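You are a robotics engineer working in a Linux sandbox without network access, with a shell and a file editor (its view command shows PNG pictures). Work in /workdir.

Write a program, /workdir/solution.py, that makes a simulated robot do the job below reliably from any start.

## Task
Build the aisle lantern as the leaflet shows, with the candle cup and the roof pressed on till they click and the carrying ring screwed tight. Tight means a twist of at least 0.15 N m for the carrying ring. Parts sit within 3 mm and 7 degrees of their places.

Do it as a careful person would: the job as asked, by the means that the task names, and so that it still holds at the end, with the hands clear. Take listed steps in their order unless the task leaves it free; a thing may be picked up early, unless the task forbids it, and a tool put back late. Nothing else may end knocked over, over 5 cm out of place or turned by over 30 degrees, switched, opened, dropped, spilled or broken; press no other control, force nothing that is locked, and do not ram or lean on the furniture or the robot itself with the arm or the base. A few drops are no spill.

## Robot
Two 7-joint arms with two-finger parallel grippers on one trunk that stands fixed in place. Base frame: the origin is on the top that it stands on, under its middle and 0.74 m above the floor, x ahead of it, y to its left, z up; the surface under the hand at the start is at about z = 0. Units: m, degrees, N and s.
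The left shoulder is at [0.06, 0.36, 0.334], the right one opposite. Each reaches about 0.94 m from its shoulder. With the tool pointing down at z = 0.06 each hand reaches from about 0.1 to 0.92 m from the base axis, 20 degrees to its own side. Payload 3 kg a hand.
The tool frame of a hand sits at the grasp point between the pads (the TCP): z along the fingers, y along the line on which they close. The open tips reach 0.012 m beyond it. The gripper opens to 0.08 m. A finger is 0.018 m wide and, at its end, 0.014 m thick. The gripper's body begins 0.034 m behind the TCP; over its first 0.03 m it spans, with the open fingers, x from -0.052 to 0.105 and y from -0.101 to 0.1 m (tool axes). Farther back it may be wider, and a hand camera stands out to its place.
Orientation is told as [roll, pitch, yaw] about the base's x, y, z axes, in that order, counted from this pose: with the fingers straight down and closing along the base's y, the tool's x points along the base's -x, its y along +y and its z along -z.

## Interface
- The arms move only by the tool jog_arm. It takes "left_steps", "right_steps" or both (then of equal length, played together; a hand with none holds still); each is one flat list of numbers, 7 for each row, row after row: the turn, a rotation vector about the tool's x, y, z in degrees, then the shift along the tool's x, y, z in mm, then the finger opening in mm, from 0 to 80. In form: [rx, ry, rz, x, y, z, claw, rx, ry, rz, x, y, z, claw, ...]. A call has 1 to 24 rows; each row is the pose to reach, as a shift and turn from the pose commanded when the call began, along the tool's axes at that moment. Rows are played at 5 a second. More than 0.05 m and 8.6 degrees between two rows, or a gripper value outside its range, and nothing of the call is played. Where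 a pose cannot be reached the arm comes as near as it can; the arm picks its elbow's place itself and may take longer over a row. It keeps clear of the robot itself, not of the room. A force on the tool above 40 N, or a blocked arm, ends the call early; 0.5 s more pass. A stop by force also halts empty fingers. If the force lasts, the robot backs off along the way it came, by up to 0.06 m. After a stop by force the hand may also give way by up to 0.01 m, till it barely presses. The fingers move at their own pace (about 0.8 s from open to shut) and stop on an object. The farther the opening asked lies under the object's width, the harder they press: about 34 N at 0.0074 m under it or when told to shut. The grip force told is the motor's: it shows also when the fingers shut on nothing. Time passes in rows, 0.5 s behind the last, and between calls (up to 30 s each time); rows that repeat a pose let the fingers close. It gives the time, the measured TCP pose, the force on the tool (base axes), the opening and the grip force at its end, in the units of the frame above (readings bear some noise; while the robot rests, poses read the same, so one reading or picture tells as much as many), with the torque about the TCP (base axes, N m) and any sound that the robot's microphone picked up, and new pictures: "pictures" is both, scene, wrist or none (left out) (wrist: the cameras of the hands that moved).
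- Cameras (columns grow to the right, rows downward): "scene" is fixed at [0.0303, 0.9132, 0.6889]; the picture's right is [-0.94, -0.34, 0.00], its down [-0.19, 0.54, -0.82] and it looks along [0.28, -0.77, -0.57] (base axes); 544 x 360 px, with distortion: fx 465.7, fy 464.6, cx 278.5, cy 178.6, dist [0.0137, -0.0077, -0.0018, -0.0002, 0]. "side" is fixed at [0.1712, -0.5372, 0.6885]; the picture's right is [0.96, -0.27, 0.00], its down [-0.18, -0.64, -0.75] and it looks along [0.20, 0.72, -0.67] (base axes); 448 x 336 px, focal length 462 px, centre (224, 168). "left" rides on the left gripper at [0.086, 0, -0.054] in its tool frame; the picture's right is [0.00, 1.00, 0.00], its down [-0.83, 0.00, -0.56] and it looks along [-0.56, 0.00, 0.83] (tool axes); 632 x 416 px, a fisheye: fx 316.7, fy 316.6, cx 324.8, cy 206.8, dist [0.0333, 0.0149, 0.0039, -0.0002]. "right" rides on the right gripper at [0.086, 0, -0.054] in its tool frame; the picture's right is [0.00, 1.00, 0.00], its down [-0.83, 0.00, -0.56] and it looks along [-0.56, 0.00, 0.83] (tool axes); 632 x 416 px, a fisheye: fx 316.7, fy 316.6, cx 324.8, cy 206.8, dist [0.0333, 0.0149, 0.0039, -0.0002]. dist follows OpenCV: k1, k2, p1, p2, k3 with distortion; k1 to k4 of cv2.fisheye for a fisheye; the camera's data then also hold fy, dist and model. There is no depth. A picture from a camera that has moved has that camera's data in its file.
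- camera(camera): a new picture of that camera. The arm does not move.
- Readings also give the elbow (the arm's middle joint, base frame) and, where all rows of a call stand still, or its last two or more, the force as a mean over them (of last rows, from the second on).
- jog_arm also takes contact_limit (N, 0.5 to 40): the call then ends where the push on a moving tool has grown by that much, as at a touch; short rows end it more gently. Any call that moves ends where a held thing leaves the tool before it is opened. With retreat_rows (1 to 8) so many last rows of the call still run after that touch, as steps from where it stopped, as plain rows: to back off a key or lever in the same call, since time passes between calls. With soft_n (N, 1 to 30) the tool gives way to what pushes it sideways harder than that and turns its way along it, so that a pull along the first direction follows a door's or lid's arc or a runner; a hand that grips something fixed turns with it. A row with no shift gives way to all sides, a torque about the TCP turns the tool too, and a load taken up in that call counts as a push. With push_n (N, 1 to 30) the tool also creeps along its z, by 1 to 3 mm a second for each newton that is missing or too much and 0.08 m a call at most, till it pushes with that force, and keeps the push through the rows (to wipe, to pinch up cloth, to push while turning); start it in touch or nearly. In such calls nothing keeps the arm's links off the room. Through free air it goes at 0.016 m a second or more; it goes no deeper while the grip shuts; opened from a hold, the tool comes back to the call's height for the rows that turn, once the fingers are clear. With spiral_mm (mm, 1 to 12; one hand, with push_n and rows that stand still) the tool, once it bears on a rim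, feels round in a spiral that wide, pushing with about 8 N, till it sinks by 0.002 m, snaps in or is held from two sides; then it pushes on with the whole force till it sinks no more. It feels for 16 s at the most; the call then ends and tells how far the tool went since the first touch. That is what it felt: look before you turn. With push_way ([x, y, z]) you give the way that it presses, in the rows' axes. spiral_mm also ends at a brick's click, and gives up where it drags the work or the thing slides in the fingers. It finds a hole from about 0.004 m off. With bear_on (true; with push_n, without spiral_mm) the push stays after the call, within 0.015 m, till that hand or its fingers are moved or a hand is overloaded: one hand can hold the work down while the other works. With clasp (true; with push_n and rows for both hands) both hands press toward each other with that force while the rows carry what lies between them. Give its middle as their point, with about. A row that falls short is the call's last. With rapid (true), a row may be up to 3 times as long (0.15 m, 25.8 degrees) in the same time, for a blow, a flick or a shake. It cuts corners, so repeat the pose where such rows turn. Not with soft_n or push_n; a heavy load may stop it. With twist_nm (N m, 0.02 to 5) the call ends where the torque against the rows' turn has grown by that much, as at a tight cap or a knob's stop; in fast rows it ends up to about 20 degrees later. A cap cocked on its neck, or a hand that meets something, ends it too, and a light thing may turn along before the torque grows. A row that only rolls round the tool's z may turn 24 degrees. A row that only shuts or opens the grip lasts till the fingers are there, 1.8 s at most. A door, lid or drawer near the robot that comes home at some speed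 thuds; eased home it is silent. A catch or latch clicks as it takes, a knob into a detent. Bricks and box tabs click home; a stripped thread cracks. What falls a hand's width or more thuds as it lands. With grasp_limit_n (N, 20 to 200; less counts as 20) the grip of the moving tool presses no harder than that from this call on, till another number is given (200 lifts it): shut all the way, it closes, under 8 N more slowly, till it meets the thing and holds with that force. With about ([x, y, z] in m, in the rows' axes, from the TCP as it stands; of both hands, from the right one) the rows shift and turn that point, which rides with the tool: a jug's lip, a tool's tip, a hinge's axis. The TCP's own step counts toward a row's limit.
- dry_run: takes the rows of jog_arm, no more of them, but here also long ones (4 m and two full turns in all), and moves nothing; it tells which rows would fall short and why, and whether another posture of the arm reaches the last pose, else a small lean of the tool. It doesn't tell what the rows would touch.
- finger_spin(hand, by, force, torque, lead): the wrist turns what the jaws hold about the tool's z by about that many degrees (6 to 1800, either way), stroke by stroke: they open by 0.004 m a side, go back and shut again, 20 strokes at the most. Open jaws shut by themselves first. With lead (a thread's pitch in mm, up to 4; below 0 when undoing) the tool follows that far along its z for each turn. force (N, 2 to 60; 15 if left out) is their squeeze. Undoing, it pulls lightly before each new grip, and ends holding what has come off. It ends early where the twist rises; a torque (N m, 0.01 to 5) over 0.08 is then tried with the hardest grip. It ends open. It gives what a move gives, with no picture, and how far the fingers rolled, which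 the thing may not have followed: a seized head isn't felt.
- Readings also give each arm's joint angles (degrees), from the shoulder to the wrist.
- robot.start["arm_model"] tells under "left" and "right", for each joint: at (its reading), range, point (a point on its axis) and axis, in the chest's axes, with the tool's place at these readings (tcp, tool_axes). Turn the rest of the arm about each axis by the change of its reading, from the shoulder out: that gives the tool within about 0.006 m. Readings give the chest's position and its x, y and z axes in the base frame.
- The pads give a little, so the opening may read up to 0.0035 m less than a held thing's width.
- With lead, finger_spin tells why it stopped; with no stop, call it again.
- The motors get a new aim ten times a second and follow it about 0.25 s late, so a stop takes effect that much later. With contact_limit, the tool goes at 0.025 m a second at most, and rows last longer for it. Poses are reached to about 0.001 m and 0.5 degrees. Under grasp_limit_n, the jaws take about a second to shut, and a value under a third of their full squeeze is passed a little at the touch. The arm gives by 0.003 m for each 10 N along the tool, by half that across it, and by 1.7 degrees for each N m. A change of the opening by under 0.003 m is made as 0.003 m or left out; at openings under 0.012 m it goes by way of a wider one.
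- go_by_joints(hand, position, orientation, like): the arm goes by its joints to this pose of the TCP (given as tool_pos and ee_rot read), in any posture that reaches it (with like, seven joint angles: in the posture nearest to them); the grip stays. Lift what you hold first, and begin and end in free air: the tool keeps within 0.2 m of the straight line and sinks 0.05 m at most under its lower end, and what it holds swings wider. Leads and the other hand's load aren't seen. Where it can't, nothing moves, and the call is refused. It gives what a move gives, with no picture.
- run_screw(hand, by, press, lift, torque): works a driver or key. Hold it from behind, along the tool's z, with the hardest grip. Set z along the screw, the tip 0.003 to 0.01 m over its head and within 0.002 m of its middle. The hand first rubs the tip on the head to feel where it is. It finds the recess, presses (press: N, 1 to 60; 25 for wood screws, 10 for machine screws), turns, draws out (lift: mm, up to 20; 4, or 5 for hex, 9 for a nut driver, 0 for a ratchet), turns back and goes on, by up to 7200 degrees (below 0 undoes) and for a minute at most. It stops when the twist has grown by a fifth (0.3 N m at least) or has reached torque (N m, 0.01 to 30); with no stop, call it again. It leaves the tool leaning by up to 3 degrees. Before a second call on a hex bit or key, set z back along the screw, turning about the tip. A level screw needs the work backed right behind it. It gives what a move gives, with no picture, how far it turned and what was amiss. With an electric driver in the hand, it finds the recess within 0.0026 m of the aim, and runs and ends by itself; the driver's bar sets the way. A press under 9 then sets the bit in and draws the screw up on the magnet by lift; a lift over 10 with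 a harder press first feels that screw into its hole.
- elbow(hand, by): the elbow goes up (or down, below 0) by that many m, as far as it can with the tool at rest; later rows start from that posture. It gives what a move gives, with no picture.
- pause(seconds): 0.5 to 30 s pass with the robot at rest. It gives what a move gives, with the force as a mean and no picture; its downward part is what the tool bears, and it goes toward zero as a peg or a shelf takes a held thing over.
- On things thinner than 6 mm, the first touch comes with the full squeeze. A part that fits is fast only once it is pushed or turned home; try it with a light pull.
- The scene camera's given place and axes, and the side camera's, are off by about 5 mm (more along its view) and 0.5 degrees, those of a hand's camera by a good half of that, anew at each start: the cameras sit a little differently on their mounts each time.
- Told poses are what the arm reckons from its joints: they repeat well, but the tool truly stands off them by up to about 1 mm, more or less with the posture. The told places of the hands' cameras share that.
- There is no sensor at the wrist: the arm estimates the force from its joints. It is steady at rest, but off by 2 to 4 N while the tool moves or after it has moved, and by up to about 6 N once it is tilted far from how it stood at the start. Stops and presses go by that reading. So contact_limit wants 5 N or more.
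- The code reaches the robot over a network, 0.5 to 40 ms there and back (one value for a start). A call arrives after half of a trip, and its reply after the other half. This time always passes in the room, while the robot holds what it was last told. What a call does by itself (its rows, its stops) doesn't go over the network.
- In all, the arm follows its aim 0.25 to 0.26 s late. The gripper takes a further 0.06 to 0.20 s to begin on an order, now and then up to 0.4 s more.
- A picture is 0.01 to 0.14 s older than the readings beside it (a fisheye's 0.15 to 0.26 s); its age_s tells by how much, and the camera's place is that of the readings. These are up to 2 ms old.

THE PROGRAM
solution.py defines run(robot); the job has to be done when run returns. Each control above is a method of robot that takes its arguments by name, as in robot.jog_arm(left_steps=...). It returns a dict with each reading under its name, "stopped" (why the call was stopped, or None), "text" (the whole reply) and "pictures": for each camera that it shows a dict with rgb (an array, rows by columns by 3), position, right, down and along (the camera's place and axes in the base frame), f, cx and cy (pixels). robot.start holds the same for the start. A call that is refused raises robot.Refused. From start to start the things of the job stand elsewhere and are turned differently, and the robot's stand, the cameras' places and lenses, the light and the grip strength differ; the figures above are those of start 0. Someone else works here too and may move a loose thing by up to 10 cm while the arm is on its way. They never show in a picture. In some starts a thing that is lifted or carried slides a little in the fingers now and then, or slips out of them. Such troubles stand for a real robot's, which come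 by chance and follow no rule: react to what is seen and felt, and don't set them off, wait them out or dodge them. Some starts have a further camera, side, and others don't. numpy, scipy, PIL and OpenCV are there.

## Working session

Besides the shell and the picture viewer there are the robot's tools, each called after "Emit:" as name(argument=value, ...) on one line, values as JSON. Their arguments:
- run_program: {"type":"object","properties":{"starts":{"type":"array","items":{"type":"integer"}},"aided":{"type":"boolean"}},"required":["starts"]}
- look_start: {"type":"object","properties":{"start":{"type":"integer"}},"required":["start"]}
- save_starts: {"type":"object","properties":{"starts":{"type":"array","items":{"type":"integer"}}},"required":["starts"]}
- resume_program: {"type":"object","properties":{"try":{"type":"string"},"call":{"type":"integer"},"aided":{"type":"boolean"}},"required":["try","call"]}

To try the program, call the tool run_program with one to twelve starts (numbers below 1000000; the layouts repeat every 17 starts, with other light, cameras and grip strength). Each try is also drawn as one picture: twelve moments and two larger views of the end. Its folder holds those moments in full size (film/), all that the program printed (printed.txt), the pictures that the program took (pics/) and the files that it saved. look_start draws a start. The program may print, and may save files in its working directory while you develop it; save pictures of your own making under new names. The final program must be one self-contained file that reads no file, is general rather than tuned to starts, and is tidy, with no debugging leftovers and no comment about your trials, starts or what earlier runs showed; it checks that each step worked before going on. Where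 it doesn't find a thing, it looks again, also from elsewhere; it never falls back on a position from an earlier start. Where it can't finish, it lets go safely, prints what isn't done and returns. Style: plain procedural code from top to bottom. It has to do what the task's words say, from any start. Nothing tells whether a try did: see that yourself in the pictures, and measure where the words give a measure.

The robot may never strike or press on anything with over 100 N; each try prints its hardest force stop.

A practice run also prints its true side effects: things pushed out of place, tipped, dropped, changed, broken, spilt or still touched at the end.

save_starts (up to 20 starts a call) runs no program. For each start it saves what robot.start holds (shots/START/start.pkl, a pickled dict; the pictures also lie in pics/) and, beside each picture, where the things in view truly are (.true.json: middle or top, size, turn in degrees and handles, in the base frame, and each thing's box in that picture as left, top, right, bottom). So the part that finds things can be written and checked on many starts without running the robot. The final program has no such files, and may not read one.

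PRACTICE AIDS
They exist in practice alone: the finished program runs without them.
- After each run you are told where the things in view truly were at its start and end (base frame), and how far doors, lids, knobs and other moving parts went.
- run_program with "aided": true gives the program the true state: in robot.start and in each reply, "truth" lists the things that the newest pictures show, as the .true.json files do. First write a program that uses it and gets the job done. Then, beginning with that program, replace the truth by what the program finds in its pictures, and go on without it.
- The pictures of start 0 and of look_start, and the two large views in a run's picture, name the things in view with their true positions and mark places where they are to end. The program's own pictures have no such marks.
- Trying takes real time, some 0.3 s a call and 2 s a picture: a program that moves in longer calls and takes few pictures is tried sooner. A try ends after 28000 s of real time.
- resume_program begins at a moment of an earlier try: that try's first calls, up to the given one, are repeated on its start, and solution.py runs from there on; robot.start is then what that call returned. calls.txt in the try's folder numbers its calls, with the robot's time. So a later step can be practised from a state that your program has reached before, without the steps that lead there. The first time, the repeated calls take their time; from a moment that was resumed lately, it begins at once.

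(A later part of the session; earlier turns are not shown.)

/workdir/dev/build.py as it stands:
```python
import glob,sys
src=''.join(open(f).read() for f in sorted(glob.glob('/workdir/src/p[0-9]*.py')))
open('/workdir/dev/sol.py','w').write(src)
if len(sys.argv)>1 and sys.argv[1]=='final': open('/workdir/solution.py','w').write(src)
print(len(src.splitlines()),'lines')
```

```bash
cd /workdir/dev; python3 build.py; cat ../solution.py; cat feas.py dbg.py; cat vis.py sheet.py truth.py
```

```text
1613 lines
import sys
sys.path.insert(0,'/workdir/dev')
import harness
def run(robot): harness.main(robot)
from vis import *
import sys,time
lay=pickle.load(open('layouts.pkl','rb'))
def job_of(s):
    job=fake_job(s); job.things={**{k:v for k,v in layout(s).items() if k=='leaflet'},**lay[s]}
    for i,S in enumerate(SLOTS): job.things[f'pane {i+1}']=job.things['block']@S
    job.table,job.wall=find_table([read_view(p) for p in job.now['pictures'].values()])
    return job
def d(p): return 'NONE' if p is None else f'{p.hand[0]}{p.cost:.1f}/{180-lean(p.tool):.0f}'
def step(job,name,goals,hands=HANDS):
    p=plan_grip(job,name,job.things[name],goals,hands)
    if p: return d(p),p
    for i,spot in enumerate(free_places(job,name)):
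        b=plan_grip(job,name,spot,goals,hands); a=b and plan_grip(job,name,job.things[name],[spot],for_building=False)
        if a: return f'[{d(a)}>{i}>{d(b)}]',b
    return '[FAIL]',None
def simulate(job):
    out=''; G=roomier_place(job)
    if G is not None:
        out+=f'slide {distance(G,job.things["frame"])*100:.0f}cm {d(plan_grip(job,"frame",job.things["frame"],[G]))} '; relocate(job,'frame',G)
    F=job.things['frame']; grooves=[F@g for g in GROOVES]
    for name,z in [('cup',.018),('candle',.051)]+[(p,0) for p in PANES]+[('roof',.135),('hood',.203)]:
        goals=grooves if z==0 else [F@shift(z=z)]
        t,p=step(job,name,goals); out+=f'{name[:2]} {t} '
        G=goals[0]
        if z==0:
            job.rack.remove(name)
            if p:
                G=best_reach(job,p.hand,name,alike(name,goals),inverse(p.pose)@p.tool,height_over(G)).pose
            grooves=[g for g in grooves if distance(g,G)>0.01]
        job.things[name]=G; job.lantern.append(name)
    givers=[OTHER[h] for h in HANDS if plan_screwing(job,h) is not None]
    return out+f'ring {givers} '+step(job,'ring',[],givers)[0]
if __name__=='__main__':
  for s in eval(sys.argv[1]):
    t0=time.time(); print(s,simulate(job_of(s)),round(time.time()-t0),flush=True)
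from feas import *
def parts(job,hand,postures,around,opening):
    arm=job.arms[hand]; half=opening/2
    fingers = [(-0.01, 0.01, side * half, side * (half + width), back, front) for side in (-1, 1)
               for width, back, front in ((0.015, -0.007, 0.012), (0.021, -0.015, -0.007), (0.028, -0.034, -0.015))]
    boxes = np.vstack([HAND_BOXES, fingers]).reshape(-1, 3, 2)
    middles, halves = boxes.mean(axis=2), np.abs(np.diff(boxes, axis=2)[:, :, 0]) / 2
    signs = np.array(list(itertools.product((-1, 1), repeat=3)))
    corners = (middles[:, None] + halves[:, None] * signs).reshape(-1, 3)
    motions = link_motions(arm, postures)
    outer, inner = (arm.links >= 3) & (arm.links <= 6), arm.links <= 2
    out=[]
    for tool, balls in zip(motions[:, 7] @ arm.tool, ball_places(arm, motions)):
        own = np.column_stack([balls[inner], arm.radii[inner]])
        points = np.vstack([around, own])
        local = (points[:, :3] - tool[:3, 3]) @ tool[:3, :3]
        g=np.linalg.norm(np.maximum(np.abs(local[:, None] - middles) - halves, 0),axis=2)-points[:,3:]
        i,j=np.unravel_index(np.argmin(g),g.shape)
        c=cdist(balls[outer], around[:, :3]) - around[:, 3] - arm.radii[outer, None]
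        a,b=np.unravel_index(np.argmin(c),c.shape)
        placed=carried(tool,corners)
        opts=[(g[i,j],f'box{j} {np.round(points[i],2)}'),(c[a,b],f'link{arm.links[outer][a]} {np.round(around[b],2)}'),
          (np.min(cdist(balls[arm.links == 6], own[:, :3]) - own[:, 3] - arm.radii[arm.links == 6, None]),'own'),(np.min(balls[outer, 2] - arm.radii[outer]),'armtable'),(np.min(placed[:8 * len(HAND_BOXES), 2]),'handtable')]
        out.append(min(opts))
    return out
def why(job,name,LIFT=0.14):
    for (effort,grip),hand in itertools.product(grips_for(name,False),HANDS):
        tools=alike(name,[job.things[name]])@grip
        q,c=postures_for(job,hand,tools); paths=[q]
        for part in (0.5,1):
            q,r=solve(job.arms[hand],shift(z=part*LIFT)@tools,q); c=np.where(r,np.maximum(c,strain(job.arms[hand],q)),np.inf); paths.append(q)
        around=surroundings(job,hand,[name]); res=[]
        for i in np.flatnonzero(c<4):
            p=parts(job,hand,np.array(paths)[:,i],around,GRIPPED[kind_of(name)][1])
            res.append((min(p)[0],c[i],heading(tools[i][:3,0]),p))
        if res:
            b=max(res,key=lambda r:r[0]); print(hand[0],f'lean {180-lean(tools[0]):.0f} gap {b[0]:.3f} c {b[1]:.1f} camdir {b[2]:.0f}',[f'{g:.3f} {t}' for g,t in b[3]])
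        else: print(hand[0],f'lean {180-lean(tools[0]):.0f} unreachable')
if __name__=='__main__':
    s=int(sys.argv[1]); job=job_of(s)
    for n in sys.argv[3:]: job.things.pop(n)
    why(job,sys.argv[2])
from truth import *
from sheet import sheet
np.set_printoptions(precision=4,suppress=True,linewidth=200)
def load(run): return pickle.load(open(f'/workdir/runs/{run}/log.pkl','rb'))
def view_of(e):
    v=read_view(e[2]["pictures"][e[1]]); v.rgb=e[2]["pictures"][e[1]]["rgb"]; return v
def tool_in(e,h=None):
    h=h or e[1]; return shift(*e[2][h+'_tool_pos'])@turn('xyz',e[2][h+'_ee_rot'])@DOWN
def ortho(view,T,hx,hy,res,grid=0.005):
    a=np.arange(-hx,hx,res); b=np.arange(hy,-hy,-res)
    P=carried(T,np.dstack([*np.meshgrid(a,b),np.zeros((len(b),len(a)))]))
    uv=pixels_of(view,P).astype(np.float32)
    im=cv2.remap(np.ascontiguousarray(view.rgb[...,::-1]),uv,None,cv2.INTER_CUBIC)
    if grid:
        for v in np.arange(-np.floor(hx/grid),np.floor(hx/grid)+1)*grid:
            for w in np.arange(-np.floor(hy/grid),np.floor(hy/grid)+1)*grid:
                cv2.circle(im,(int(round((v+hx)/res)),int(round((hy-w)/res))),3 if abs(v)+abs(w)<1e-9 else 1,(255,0,0),-1)
    return im
def overlay(view,pts,scale=4,pad=15,box=None,colors=None):
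    uv=pixels_of(view,pts)
    if box is None:
        lo=np.maximum(uv.min(0)-pad,0).astype(int); hi=np.minimum(uv.max(0)+pad,view.rgb.shape[1::-1]).astype(int)
    else: lo,hi=np.array(box[:2]),np.array(box[2:])
    im=np.ascontiguousarray(view.rgb[lo[1]:hi[1],lo[0]:hi[0],::-1])
    if scale>20: scale=scale/max(im.shape[:2])
    im=cv2.resize(im,None,fx=scale,fy=scale,interpolation=cv2.INTER_CUBIC)
    for i,p in enumerate((uv-lo+0.5)*scale-0.5):
        cv2.circle(im,(int(round(p[0]*16)),int(round(p[1]*16))),12,(0,255,0) if colors is None else colors[i],-1,cv2.LINE_AA,4)
    return im
def survey_log(s): return load(f'018_start{s}' if s<9 else f'019_start{s}')
def survey_truth(L):
    best={}; panes=[]
    for e in L:
        for t in e[2]['truth']:
            if t['name']=='lantern pane':
                if not any(p['centre']==t['centre'] for p in panes): panes.append(t)
            else: best[t['name']]=t
    return true_things(list(best.values())+panes)
def state_of(run):
    return pickle.load(open(f'/workdir/runs/{run}/state.pkl','rb'))
def replay(run,i,L=None,S=None):
    """job and view as they were right after picture i"""
    L=L or load(run); S=S or state_of(run)[0]; e=L[i]; s=int(run.split('start')[1])
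    job=fake_job(s%17); vars(job).update(pickle.loads(pickle.dumps(S[i]))); job.now=e[2]
    v=view_of(e); h=e[1]; v.hand=h; v.tool=tool_in(e); v.camera=v.tool@job.mounts[h]
    v.blockers=[(hand_shape(e[2][h+'_grip_width']),v.tool)]
    return job,v,true_things(e[2].get('truth') or [])
import sys,pickle,cv2,numpy as np
def sheet(ims,out,cols=3,scale=1.0,labels=None):
    ims=[cv2.resize(i,None,fx=scale,fy=scale,interpolation=cv2.INTER_CUBIC if scale>=1 else cv2.INTER_AREA) for i in ims]
    H=max(i.shape[0] for i in ims);W=max(i.shape[1] for i in ims)
    rows=(len(ims)+cols-1)//cols
    S=np.zeros((H*rows,W*cols,3),np.uint8)
    for k,i in enumerate(ims):
        y,x=k//cols*H,k%cols*W
        S[y:y+i.shape[0],x:x+i.shape[1]]=i
        cv2.putText(S,str(labels[k] if labels else k),(x+5,y+20),0,0.6,(0,255,0),2)
    cv2.imwrite(out,S)
if __name__=='__main__':
    L=pickle.load(open(sys.argv[1],'rb'))
    idx=eval(sys.argv[2]) if len(sys.argv)>2 and sys.argv[2]!='all' else range(len(L))
    cols=int(sys.argv[3]) if len(sys.argv)>3 else 3
    sc=float(sys.argv[4]) if len(sys.argv)>4 else 1
    crop=eval(sys.argv[5]) if len(sys.argv)>5 else None
    ims=[L[i][2]['pictures'][L[i][1]]['rgb'][...,::-1] for i in idx]
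    if crop: ims=[i[crop[1]:crop[3],crop[0]:crop[2]] for i in ims]
    sheet(ims,'/workdir/view/s.png',cols,sc,[f'{i} {L[i][0]}' for i in idx])
import json,glob,pickle,numpy as np
import sol
from sol import *
NAMES={'lantern frame':'frame','votive candle':'candle','lantern pane':'pane','chimney hood':'hood','candle cup':'cup','lantern roof':'roof','carrying ring':'ring','leaflet':'leaflet','pane block':'block'}
def true_pose(t):
    k=NAMES[t['name']]; c=t['centre']
    if k=='ring' and t['tilt']>20:
        R=turn('z',t['yaw'])@turn('x',t['tilt'])
        return shift(*c)@R@shift(z=-0.0275)
    return shift(c[0],c[1],c[2]-t['size'][2]/2 if k!='leaflet' else 0)@turn('z',t['yaw'])
def true_things(ts):
    out={}; n=0
    for t in ts:
        if t['name'] not in NAMES: continue
        k=NAMES[t['name']]
        if k=='pane': n+=1; k=f'pane {n}'
        out[k]=true_pose(t)
    return out
def layout(s):
    best={}; panes=[]
    for f in sorted(glob.glob(f'/workdir/shots/{s%17}/pics/*.true.json')):
        for t in json.load(open(f))['things']:
            if t['name']=='lantern pane':
                if not any(p['centre']==t['centre'] for p in panes): panes.append(t)
            else: best[t['name']]=t
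    return true_things(list(best.values())+panes)
def fake_job(s):
    st=pickle.load(open(f'/workdir/shots/{s}/start.pkl','rb'))
    job=SimpleNamespace(robot=None,now=st,arms={h:read_arm(st,h) for h in HANDS},things=layout(s),held={},opening={h:0.08 for h in HANDS},wall=np.array([1,0,0,0.75]))
    job.lantern=['frame']; job.rack=['block']+PANES
    return job
```

Emit:
run_program(starts=[8,7,1,13], aided=true)

```text
start 8: the program ran to its end; ended at 613 s after 363 calls; force stops 0; side effects: none; picture: runs/023_start8/film.png
truly, at the start (base frame, m): lantern frame middle [0.288, 0.005, 0.072], turned -102.0 degrees; votive candle middle [0.503, 0.137, 0.026], turned -175.0 degrees; lantern pane middle [0.457, -0.048, 0.07], turned -2.0 degrees; lantern pane middle [0.455, -0.093, 0.07], turned -2.0 degrees; lantern pane middle [0.453, -0.144, 0.07], turned -2.0 degrees; lantern pane middle [0.451, -0.189, 0.07], turned -2.0 degrees; chimney hood middle [0.285, -0.227, 0.006], turned -51.0 degrees; candle cup middle [0.312, 0.38, 0.024], turned 56.0 degrees; lantern roof middle [0.369, 0.262, 0.046], turned -82.0 degrees; carrying ring middle [0.236, 0.163, 0.01], turned -176.0 degrees; leaflet middle [0.641, 0.372, 0.133], turned -89.0 degrees; pane block middle [0.454, -0.118, 0.016], turned -92.0 degrees
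truly, at the end (base frame, m): lantern frame middle [0.289, 0.005, 0.072], turned -102.0 degrees; votive candle middle [0.288, 0.005, 0.077], turned 158.0 degrees; lantern pane middle [0.278, -0.045, 0.08], turned -12.0 degrees; lantern pane middle [0.3, 0.056, 0.08], turned -12.0 degrees; lantern pane middle [0.339, -0.005, 0.08], turned 78.0 degrees; lantern pane middle [0.238, 0.016, 0.08], turned 78.0 degrees; chimney hood middle [0.288, 0.006, 0.209], turned -79.0 degrees; candle cup middle [0.289, 0.005, 0.042], turned -47.0 degrees; lantern roof middle [0.289, 0.005, 0.181], turned -102.0 degrees; carrying ring middle [0.289, 0.005, 0.243], turned 146.0 degrees; pane block middle [0.454, -0.118, 0.016], turned -92.0 degrees

start 7: the program ran to its end; ended at 202 s after 117 calls; force stops 0; side effects: none; picture: runs/023_start7/film.png
truly, at the start (base frame, m): lantern frame middle [0.412, 0.17, 0.072], turned 90.0 degrees; votive candle middle [0.406, 0.391, 0.026], turned -103.0 degrees; lantern pane middle [0.378, -0.005, 0.07], turned 4.0 degrees; lantern pane middle [0.381, -0.05, 0.07], turned 4.0 degrees; lantern pane middle [0.384, -0.101, 0.07], turned 4.0 degrees; lantern pane middle [0.387, -0.145, 0.07], turned 4.0 degrees; chimney hood middle [0.466, -0.244, 0.006], turned 63.0 degrees; candle cup middle [0.226, 0.107, 0.024], turned 136.0 degrees; lantern roof middle [0.267, 0.324, 0.046], turned -93.0 degrees; carrying ring middle [0.497, -0.023, 0.01], turned 74.0 degrees; leaflet middle [0.609, 0.511, 0.133], turned -78.0 degrees; pane block middle [0.383, -0.075, 0.016], turned -86.0 degrees
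truly, at the end (base frame, m): lantern frame middle [0.412, 0.17, 0.072], turned 90.0 degrees; votive candle middle [0.411, 0.17, 0.077], turned 167.0 degrees; lantern pane middle [0.378, -0.005, 0.07], turned 4.0 degrees; lantern pane middle [0.381, -0.049, 0.07], turned 4.0 degrees; lantern pane middle [0.382, -0.17, 0.034], turned 3.0 degrees; lantern pane middle [0.412, 0.118, 0.08], turned 0.0 degrees; chimney hood middle [0.466, -0.244, 0.006], turned 63.0 degrees; candle cup middle [0.412, 0.17, 0.042], turned 152.0 degrees; lantern roof middle [0.267, 0.324, 0.046], turned -93.0 degrees; carrying ring middle [0.497, -0.023, 0.01], turned 74.0 degrees; pane block middle [0.383, -0.075, 0.016], turned -86.0 degrees

start 1: the program ran to its end; ended at 560 s after 321 calls; force stops 0; side effects: none; picture: runs/023_start1/film.png
truly, at the start (base frame, m): lantern frame middle [0.324, 0.023, 0.072], turned 5.0 degrees; votive candle middle [0.218, 0.204, 0.026], turned 6.0 degrees; lantern pane middle [0.38, -0.096, 0.07], turned 5.0 degrees; lantern pane middle [0.384, -0.14, 0.07], turned 5.0 degrees; lantern pane middle [0.388, -0.191, 0.07], turned 5.0 degrees; lantern pane middle [0.392, -0.236, 0.07], turned 5.0 degrees; chimney hood middle [0.19, -0.112, 0.006], turned 166.0 degrees; candle cup middle [0.393, 0.176, 0.024], turned 132.0 degrees; lantern roof middle [0.356, 0.386, 0.046], turned 158.0 degrees; carrying ring middle [0.49, -0.063, 0.01], turned 41.0 degrees; leaflet middle [0.618, 0.239, 0.133], turned -97.0 degrees; pane block middle [0.386, -0.166, 0.016], turned -85.0 degrees
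truly, at the end (base frame, m): lantern frame middle [0.324, 0.023, 0.072], turned 5.0 degrees; votive candle middle [0.323, 0.024, 0.077], turned 26.0 degrees; lantern pane middle [0.272, 0.019, 0.08], turned 95.0 degrees; lantern pane middle [0.375, 0.028, 0.08], turned -85.0 degrees; lantern pane middle [0.319, 0.075, 0.08], turned 5.0 degrees; lantern pane middle [0.328, -0.028, 0.08], turned 5.0 degrees; chimney hood middle [0.323, 0.024, 0.209], turned 178.0 degrees; candle cup middle [0.324, 0.023, 0.042], turned 108.0 degrees; lantern roof middle [0.323, 0.024, 0.181], turned -175.0 degrees; carrying ring middle [0.544, -0.076, 0.011], turned 65.0 degrees; pane block middle [0.386, -0.166, 0.016], turned -85.0 degrees; leaflet middle [0.618, 0.239, 0.133], turned -97.0 degrees

start 13: the program ran to its end; ended at 252 s after 151 calls; force stops 0; side effects: none; picture: runs/023_start13/film.png
truly, at the start (base frame, m): lantern frame middle [0.181, 0.104, 0.072], turned 61.0 degrees; votive candle middle [0.358, 0.43, 0.026], turned -78.0 degrees; lantern pane middle [0.344, -0.021, 0.07], turned 21.0 degrees; lantern pane middle [0.36, -0.063, 0.07], turned 21.0 degrees; lantern pane middle [0.379, -0.111, 0.07], turned 21.0 degrees; lantern pane middle [0.395, -0.152, 0.07], turned 21.0 degrees; chimney hood middle [0.346, 0.211, 0.006], turned -119.0 degrees; candle cup middle [0.45, 0.266, 0.024], turned 114.0 degrees; lantern roof middle [0.235, 0.466, 0.046], turned 10.0 degrees; carrying ring middle [0.224, -0.077, 0.01], turned -130.0 degrees; leaflet middle [0.611, 0.491, 0.133], turned -94.0 degrees; pane block middle [0.37, -0.087, 0.016], turned -69.0 degrees
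truly, at the end (base frame, m): lantern frame middle [0.216, 0.127, 0.072], turned 61.0 degrees; votive candle middle [0.358, 0.43, 0.026], turned -78.0 degrees; lantern pane middle [0.344, -0.021, 0.07], turned 21.0 degrees; lantern pane middle [0.36, -0.063, 0.07], turned 21.0 degrees; lantern pane middle [0.379, -0.111, 0.07], turned 21.0 degrees; lantern pane middle [0.395, -0.152, 0.07], turned 21.0 degrees; chimney hood middle [0.346, 0.211, 0.006], turned -119.0 degrees; candle cup middle [0.216, 0.127, 0.042], turned 161.0 degrees; lantern roof middle [0.235, 0.466, 0.046], turned 10.0 degrees; carrying ring middle [0.224, -0.077, 0.01], turned -130.0 degrees; leaflet middle [0.611, 0.491, 0.133], turned -94.0 degrees
```

```bash
cd /workdir/runs; cat 023_start8/trace.txt | cut -c1-220
```

```text
  #8 look r cup moved 1.3 err(0.2,-0.1,-0.0;0)
  #9 look r cup moved 0.1 err(0.3,-0.2,-0.0;0)
take cup right cost 1.1 lean 0 -> True 0.0446 t 87.8
  #10 look r frame moved 2.5 err(0.5,0.1,-0.5;-0) | cup err(-0.1,-0.5,0.1;0)
  #11 look r frame moved 1.7 err(0.7,-0.4,-0.5;-1) | cup err(-0.4,-0.1,0.0;0)
cup down 0.0015 [-0.9, -0.3, 1.4] False
  #12 look r frame moved 0.7 err(0.6,-0.2,-0.5;-1) | cup err(-0.5,0.4,0.5;0)
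cup seated [ 0.3 -0.5  1.5] [-0.1  0.1  0.3]
  [58 t114 cup] ['heard: snap']
pressed 22 True 0.0183 [-4.9, -7.4, 23.2]
  #13 look r candle moved 1.2 err(0.9,0.1,-0.0;0)
  #14 look r candle moved 0.6 err(0.3,0.0,-0.0;0)
take candle right cost 0.8 lean 0 -> True 0.0353 t 137.0
  #15 look r frame moved 1.8 err(0.7,0.0,-0.5;-1) | candle err(1.0,-0.4,0.2;0)
  #16 look r frame moved 0.3 err(0.6,0.2,-0.5;-1) | candle err(0.2,0.3,0.5;0)
candle down 0.0006 [0.1, -0.5, 1.6] False
  #17 look r frame moved 0.4 err(0.7,0.2,-0.5;-1) | candle err(0.4,0.3,-0.3;0)
candle seated [-0.3  0.1  0.7] [0.2 0.4 0.2]
  #18 look r block moved 1.5 err(0.8,-0.8,-0.0;-1)
  #19 look r block moved 0.2 err(0.7,-0.8,0.0;-1)
take pane 1 right cost 0.9 lean 0 -> True 0.0028 t 174.9
  #20 look r frame moved 1.0 err(0.9,-0.3,-0.5;-0) | pane 1 err(-0.3,0.0,0.5;-0)
  #21 look r frame moved 0.7 err(0.4,-0.3,-0.5;-1) | pane 1 err(-0.4,-0.0,0.1;-0)
pane down 0.0003 [0.0, -0.4, 3.6] False
  #22 look r frame moved 0.3 err(0.6,-0.2,-0.5;-1) | pane 1 err(-0.3,0.2,0.0;-0)
pane 1 seated [-0.   0.3  0.5] [0.1 0.2 0.2]
  #23 look r block moved 0.2 err(0.6,-0.6,0.0;-1)
  #24 look r block moved 0.3 err(0.4,-0.8,-0.0;-1)
take pane 2 right cost 0.9 lean 0 -> True 0.0028 t 213.6
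  #25 look r frame moved 0.9 err(0.7,0.5,-0.5;-0) | pane 2 err(0.6,-0.2,0.5;-0)
  #26 look r frame moved 0.1 err(0.7,0.6,-0.5;-0) | pane 2 err(0.8,-0.0,0.4;-1)
pane down 0.0004 [-0.4, -0.7, 3.2] False
  #27 look r frame moved 0.5 err(0.6,0.4,-0.5;-1) | pane 2 err(0.7,-0.1,0.0;-0)
pane 2 seated [ 0.9 -0.4  0.5] [ 0.1 -0.1  0.3]
  #28 look r block moved 0.3 err(0.2,-0.8,-0.0;-1)
  #29 look r block moved 0.6 err(0.1,-0.7,-0.0;-1)
take pane 3 right cost 0.9 lean 0 -> True 0.0028 t 252.3
  #30 look r frame moved 0.6 err(0.5,-0.2,-0.5;-1) | pane 3 err(1.0,-0.2,-0.6;-0)
  #31 look r frame moved 0.1 err(0.5,-0.2,-0.5;-1) | pane 3 err(1.1,0.2,-0.6;-1)
pane down -0.0002 [-0.3, -0.2, 1.8] False
  #32 look r frame moved 0.4 err(0.4,0.0,-0.5;-1) | pane 3 err(1.3,-1.1,-0.5;-1)
pane 3 seated [ 0.7 -0.5  0. ] [-0.2  0.  -0.1]
  [posture off] right [  38.   -2.    0.  132.    0.   50. -139.] [ 11.   0. -11.  -0.  -0.   0.   0.]
  #33 look r block moved 0.7 err(-0.5,-0.7,-0.0;-1)
  #34 look r block moved 0.2 err(-0.6,-0.8,-0.0;-1)
take pane 4 right cost 0.2 lean 0 -> True 0.0028 t 293.3
  #35 look r frame moved 0.4 err(0.4,0.3,-0.5;-1) | pane 4 err(-0.5,-0.2,-0.3;-1)
  #36 look r frame moved 0.6 err(0.8,-0.1,-0.5;-1) | pane 4 err(-0.2,-0.3,0.3;-1)
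pane down -0.0 [0.8, 0.3, 2.1] False
  #37 look r frame moved 0.4 err(0.6,-0.3,-0.5;-1) | pane 4 err(-0.7,-0.8,-0.3;-1)
pane 4 seated [ 0.  -0.1  0.2] [-0.   0.1 -0. ]
  #38 look r roof moved 2.8 err(0.9,0.1,-0.0;-0)
  #39 look r roof moved 0.4 err(0.6,-0.1,-0.0;-0)
take roof right cost 0.1 lean 0 -> True 0.0357 t 332.4
  #40 look r frame moved 0.6 err(0.6,0.3,-0.5;-1) | roof err(0.2,0.2,-0.9;-1)
  #41 look r frame moved 0.5 err(0.4,0.1,-0.5;-0) | roof err(-0.6,0.1,0.0;-1)
roof down 0.0008 [-0.7, -1.2, 3.6] False
  #42 look r frame moved 0.5 err(0.4,-0.2,-0.5;-1) | roof err(-0.7,-0.7,-0.3;-1)
roof seated [ 0.2 -0.5  0.7] [ 0.  -0.2  0. ]
  [203 t352 roof] ['heard: snap']
pressed 28 True 0.1346 [-4.5, -7.7, 24.3]
  #43 look l hood moved 2.8 err(-0.3,-0.0,0.0;0)
  #44 look l hood moved 0.5 err(-0.1,0.4,0.0;0)
take hood left cost 0.4 lean 0 -> True 0.0527 t 377.0
  #45 look l roof moved 0.9 err(0.5,0.3,0.0;-0) | hood err(0.1,-0.1,-0.5;0)
  #46 look l roof moved 0.2 err(0.5,0.5,0.0;-0) | hood err(0.5,0.5,-0.7;0)
hood down -0.0002 [-0.6, 1.4, 0.6] False
  #47 look l roof moved 0.2 err(0.6,0.5,0.0;-0) | hood err(0.9,-0.1,-0.2;0)
hood seated [ 0.2  0.4 -0.2] [-0.2 -0.4 -0.1]
  #48 look r ring moved 5.2 err(1.1,0.8,-1.7;0)
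  #49 look r ring moved 0.6 err(0.6,0.9,-1.7;0)
take ring right cost 2.9 lean 40 -> True 0.0273 t 426.0
put down
  #52 look r ring moved 15.1 err(-1.5,-1.2,-1.0;0)
take ring right cost 0.2 lean 0 -> False 0.0443 t 446.6
  #53 look r ring moved 0.4 err(-1.6,-0.8,-1.0;0)
  #54 look r ring moved 1.1 err(-1.4,-1.1,-1.0;0)
take ring right cost 0.2 lean 0 -> True 0.0254 t 461.4
ring seen [0.61 0.46 0.55 0.38 0.39] [ 0.     -0.0003  0.0002 -0.0031 -0.0019  0.0584]
handed over
  #58 look l roof moved 0.7 err(0.4,-0.1,0.0;-0) | ring err(-1.3,0.2,0.5;0)
  #59 look l roof moved 0.5 err(0.7,0.3,0.0;-0) | ring err(-1.0,-0.0,1.5;0)
rim 0.0081
  [299 t503 ins ring] ['stopped in row 5 (left hand): it sank and bears again, or is held from two sides; the comm']
ring down 0.001 [-0.1, -0.4, 0.2] False
  #60 look l roof moved 0.2 err(0.6,0.3,-0.0;-0) | ring err(-0.4,0.6,1.4;0)
ring seated [ 1.  -0.1  0.9] [0.  1.3 0.2]
  #61 look l roof moved 0.2 err(0.7,0.3,-0.0;-0)
stroke 180 180 180 False 0.2652 [-5.0, 4.0, 11.9] -0.07 [-0.08, 0.12, -0.16]
  #62 look l roof moved 0.3 err(0.4,0.4,-0.0;-0)
  [315 t534 screw] ['heard: pop']
stroke 180 180 360 False 0.2629 [-3.3, 5.2, 11.4] -0.19 [-0.11, -0.1, 0.02]
  #63 look l roof moved 1.2 err(0.1,0.1,-0.0;-1)
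  [323 t549 screw] ['heard: snap', 'stopped in row 17 (left hand): the torque grew by the amount asked; the commanded pose is ']
stroke 180 120 480 True 0.2616 [-2.3, 2.4, -0.2] -0.23 [-0.09, -0.12, 0.13]
  #64 look l roof moved 1.0 err(-0.5,0.3,-0.0;-0)
stroke 180 180 660 False 0.2629 [-3.9, 8.1, 11.9] -0.13 [-0.28, 0.15, -0.19]
  #65 look l roof moved 0.3 err(-0.5,0.2,-0.0;-0)
  [338 t575 screw] ['stopped in row 12 (left hand): the torque grew by the amount asked; the commanded pose is ']
stroke 180 86 747 True 0.2603 [-0.3, 1.3, -0.4] -0.17 [-0.02, -0.09, 0.08]
  #66 look l roof moved 0.3 err(-0.3,0.3,-0.0;-0)
stroke 180 180 926 False 0.2627 [-3.1, 3.8, 12.4] 0.02 [0.15, 0.12, -0.05]
  #67 look l roof moved 0.2 err(-0.2,0.3,-0.0;-0)
  [352 t599 screw] ['stopped in row 24 (left hand): the torque grew by the amount asked; the commanded pose is ']
stroke 180 171 1097 True 0.2599 [-3.3, 0.8, 2.1] 0.0 [0.21, -0.23, -0.11]
  #68 look l roof moved 0.4 err(0.0,-0.1,-0.0;-0)
  [359 t608 screw] ['stopped in row 2 (left hand): the torque grew by the amount asked; the commanded pose is n']
stroke 180 2 1099 True 0.2623 [-2.4, 1.0, 0.2] -0.02 [0.0, 0.0, -0.34]
ring foot 0.21713143172103044
END calls 363 pics 70 sim 612.6 real 1179 cpu 63
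```

```bash
cd /workdir/runs; for s in 7 13; do echo == $s; cat 023_start$s/trace.txt | cut -c1-220 | grep -v '^    '; done; echo == 1; tail -32 023_start1/trace.txt | cut -c1-220
```

```text
== 7
  #8 look r cup moved 0.3 err(-0.1,-0.7,0.0;0)
  #9 look r cup moved 0.1 err(0.1,-0.7,0.0;0)
take cup right cost 0.5 lean 0 -> True 0.0449 t 77.5
  #10 look r frame moved 0.8 err(-0.4,-0.7,-0.5;-0) | cup err(0.5,0.3,0.1;0)
  #11 look r frame moved 1.7 err(-0.4,-0.9,-0.5;1) | cup err(0.8,-0.3,0.0;0)
cup down 0.0014 [-0.4, 1.5, 2.8] False
  #12 look r frame moved 0.3 err(-0.6,-0.9,-0.5;1) | cup err(0.1,-1.0,0.5;0)
cup seated [-0.3 -0.1  1.5] [-0.1  0.2  0.2]
  [54 t100 cup] ['heard: snap']
pressed 22 True 0.0181 [-2.9, -6.2, 21.1]
  #13 look l candle moved 0.6 err(-0.3,-0.2,-0.0;0)
  #14 look l candle moved 0.5 err(0.1,0.1,0.0;0)
take candle left cost 0.9 lean 0 -> True 0.0353 t 125.9
  #15 look l frame moved 2.1 err(-0.3,-0.2,-0.5;-0) | candle err(1.5,0.2,0.1;0)
  #16 look l frame moved 0.5 err(-0.6,-0.2,-0.5;-0) | candle err(0.2,0.0,-0.4;0)
candle down 0.0004 [3.0, -1.7, 1.5] False
  #17 look l frame moved 0.7 err(-0.3,-0.0,-0.5;-1) | candle err(2.4,0.1,-1.1;0)
candle seated [ 1.7  0.2 -0.1] [ 0.1 -1.9  0.4]
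  #18 look l block moved 0.9 err(-0.1,-0.1,0.0;-0)
  #19 look l block moved 0.1 err(-0.2,0.0,0.0;-0)
take pane 1 left cost 0.9 lean 0 -> True 0.0026 t 163.2
  #20 look l frame moved 0.9 err(-0.6,-0.2,-0.5;-0) | pane 1 err(0.3,0.7,1.1;-1)
  #21 look l frame moved 0.3 err(-0.6,0.0,-0.5;-0) | pane 1 err(-0.1,0.8,0.6;-1)
pane down 0.0009 [-2.4, -1.2, 0.7] False
  #22 look l frame moved 0.4 err(-0.3,-0.2,-0.5;-0) | pane 1 err(-0.0,0.1,0.4;0)
pane 1 seated [0.3 0.1 0.9] [ 0.2 -0.   0.1]
  #23 look l block moved 0.7 err(0.2,-0.0,0.0;-0)
  #24 look l block moved 0.5 err(-0.3,-0.2,0.0;-0)
take pane 2 left cost 0.9 lean 0 -> True 0.0026 t 200.4
  [117 t202 pane 2] ['stopped in row 7 (left hand): the held thing left the tool; the commanded pose is now the ']
Traceback (most recent call last):
  File "/workdir/dev/harness.py", line 70, in main
  File "/workdir/dev/sol.py", line 1612, in run
  File "/workdir/dev/harness.py", line 39, in g
  File "/workdir/dev/sol.py", line 1496, in install
  File "/workdir/dev/sol.py", line 1387, in fetch
  File "/workdir/dev/sol.py", line 1315, in lift
  File "/workdir/dev/sol.py", line 760, in rise
  File "/workdir/dev/sol.py", line 745, in move
  File "/workdir/dev/sol.py", line 734, in pass_through
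  File "/workdir/dev/sol.py", line 715, in jog
  File "/workdir/dev/sol.py", line 729, in check_loads
sol.Trouble: the pane 2 slipped out of the fingers
END calls 117 pics 25 sim 202.1 real 340 cpu 28
== 13
  #8 look r frame moved 1.5 err(0.0,-0.2,-0.5;-0)
  #9 look r frame moved 1.1 err(0.5,-0.1,-0.5;-1)
take frame right cost -0.1 lean 0 -> True 0.0139 t 77.9
  #10 look r frame moved 1.6 err(0.2,-0.4,-0.5;-0)
slid frame
  #11 look r cup moved 2.0 err(0.4,-0.3,0.0;0)
  #12 look r cup moved 0.3 err(0.3,-0.1,0.0;0)
take cup right cost 0.6 lean 0 -> True 0.0442 t 102.0
  #13 look r frame moved 0.6 err(-0.3,-0.1,-0.5;-0) | cup err(-0.5,0.4,0.4;0)
  #14 look r frame moved 0.5 err(-0.4,-0.3,-0.5;-0) | cup err(-0.0,-0.4,0.6;0)
cup down 0.002 [-1.0, -1.6, 1.3] False
  #15 look r frame moved 0.6 err(-0.4,-0.5,-0.5;-1) | cup err(0.3,-0.8,1.2;0)
cup seated [-0.5  0.1  2.2] [0.  0.2 0.5]
  [70 t128 cup] ['heard: snap']
pressed 22 True 0.0186 [-0.8, -8.4, 19.6]
  [posture off] left [ -63.    0.   39.  103.  -17.  103. -159.] [ 11.   0. -11.  -0.  -0.   0.   0.]
  #16 look l candle moved 1.4 err(-0.1,-0.0,-0.0;0)
  #17 look l candle moved 0.3 err(0.0,-0.3,0.0;0)
  [87 t162 take candle] ["stopped in row 1 (left hand): the arm was blocked (arm near the robot's body); the command"]
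take candle left cost 2.8 lean 0 -> False 0.0541 t 164.0
  #18 look l candle moved 0.2 err(-0.0,-0.5,0.0;0)
  #19 look l candle moved 0.2 err(0.1,-0.3,0.0;0)
  [96 t174 take candle] ["stopped in row 1 (left hand): the arm was blocked (arm near the robot's body); the command"]
take candle left cost 2.4 lean 0 -> False 0.0541 t 176.6
  #20 look l candle moved 0.2 err(0.2,-0.4,0.0;0)
  #21 look l candle moved 0.5 err(-0.2,-0.3,0.0;0)
  [105 t187 take candle] ["stopped in row 1 (left hand): the arm was blocked (arm near the robot's body); the command"]
take candle left cost 2.4 lean 0 -> False 0.0541 t 189.2
  #22 look l candle moved 0.1 err(-0.2,-0.2,0.0;0)
  #23 look l candle moved 0.5 err(0.3,-0.1,0.0;0)
  [114 t199 take candle] ["stopped in row 1 (left hand): the arm was blocked (arm near the robot's body); the command"]
take candle left cost 2.4 lean 0 -> False 0.0541 t 201.6
  #24 look l candle moved 0.5 err(-0.2,-0.2,0.0;0)
  #25 look l candle moved 0.2 err(0.0,-0.2,0.0;0)
  [123 t212 take candle] ["stopped in row 1 (left hand): the arm was blocked (arm near the robot's body); the command"]
take candle left cost 2.4 lean 0 -> False 0.0541 t 214.3
  #26 look l candle moved 0.3 err(-0.2,-0.2,0.0;0)
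  #27 look l candle moved 0.4 err(0.2,-0.4,0.0;0)
  [132 t225 take candle] ["stopped in row 1 (left hand): the arm was blocked (arm near the robot's body); the command"]
take candle left cost 2.4 lean 0 -> False 0.0541 t 226.8
  #28 look l candle moved 0.4 err(-0.1,-0.1,0.0;0)
  #29 look l candle moved 0.2 err(0.1,-0.1,0.0;0)
  [141 t237 take candle] ["stopped in row 1 (left hand): the arm was blocked (arm near the robot's body); the command"]
take candle left cost 2.4 lean 0 -> False 0.0541 t 239.4
  #30 look l candle moved 0.2 err(0.0,-0.3,0.0;0)
  #31 look l candle moved 0.3 err(0.1,0.0,0.0;0)
  [150 t250 take candle] ["stopped in row 1 (left hand): the arm was blocked (arm near the robot's body); the command"]
take candle left cost 2.4 lean 0 -> False 0.0541 t 252.1
Traceback (most recent call last):
  File "/workdir/dev/harness.py", line 70, in main
  File "/workdir/dev/sol.py", line 1612, in run
  File "/workdir/dev/harness.py", line 39, in g
  File "/workdir/dev/sol.py", line 1496, in install
  File "/workdir/dev/sol.py", line 1388, in fetch
sol.Trouble: cannot get hold of the candle
END calls 151 pics 32 sim 252.1 real 385 cpu 33
== 1
take ring right cost 3.5 lean 20 -> False 0.0441 t 442.7
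  #51 look l ring moved 3.3 err(-0.2,-3.2,0.1;0)
  #52 look l ring moved 26.5 err(-3.4,-3.8,-2.5;0)
take ring left cost 3.3 lean 0 -> False 0.0441 t 465.9
  #53 look l ring moved 31.2 err(-1.7,-1.7,-1.0;0)
take ring left cost 3.2 lean 0 -> False 0.0441 t 473.3
  #54 look r ring moved 1.4 err(-0.6,-2.3,-1.0;0)
  #55 look r ring moved 34.3 err(-3.5,-3.7,-2.5;0)
take ring right cost 3.5 lean 20 -> False 0.0441 t 499.2
  #56 look r ring moved 31.7 err(4.6,-3.1,0.1;0)
take ring right cost 3.3 lean 20 -> False 0.0441 t 504.2
  #57 look l ring moved 2.0 err(3.7,-4.6,0.1;0)
  #58 look l ring moved 12.8 err(-0.9,-3.3,-1.0;0)
take ring left cost 3.0 lean 0 -> False 0.0441 t 526.3
  #59 look l ring moved 1.2 err(-0.9,-2.6,-1.0;0)
  #60 look l ring moved 1.8 err(-1.0,-3.4,-1.0;0)
take ring left cost 3.4 lean 0 -> True 0.0254 t 541.6
  [313 t544 ] ['heard: pop']
put down
Traceback (most recent call last):
  File "/workdir/dev/harness.py", line 70, in main
    try: (fn or sol.run)(spy)
         ~~~~~~~~~~~~~~~^^^^^
  File "/workdir/dev/sol.py", line 1613, in run
    fit_ring(job)
    ~~~~~~~~^^^^^
  File "/workdir/dev/sol.py", line 1570, in fit_ring
    hand = fetch(job, "ring", [], givers)
  File "/workdir/dev/sol.py", line 1388, in fetch
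    raise Trouble(f"cannot get hold of the {name}")
sol.Trouble: cannot get hold of the ring
END calls 321 pics 63 sim 559.8 real 977 cpu 79
```

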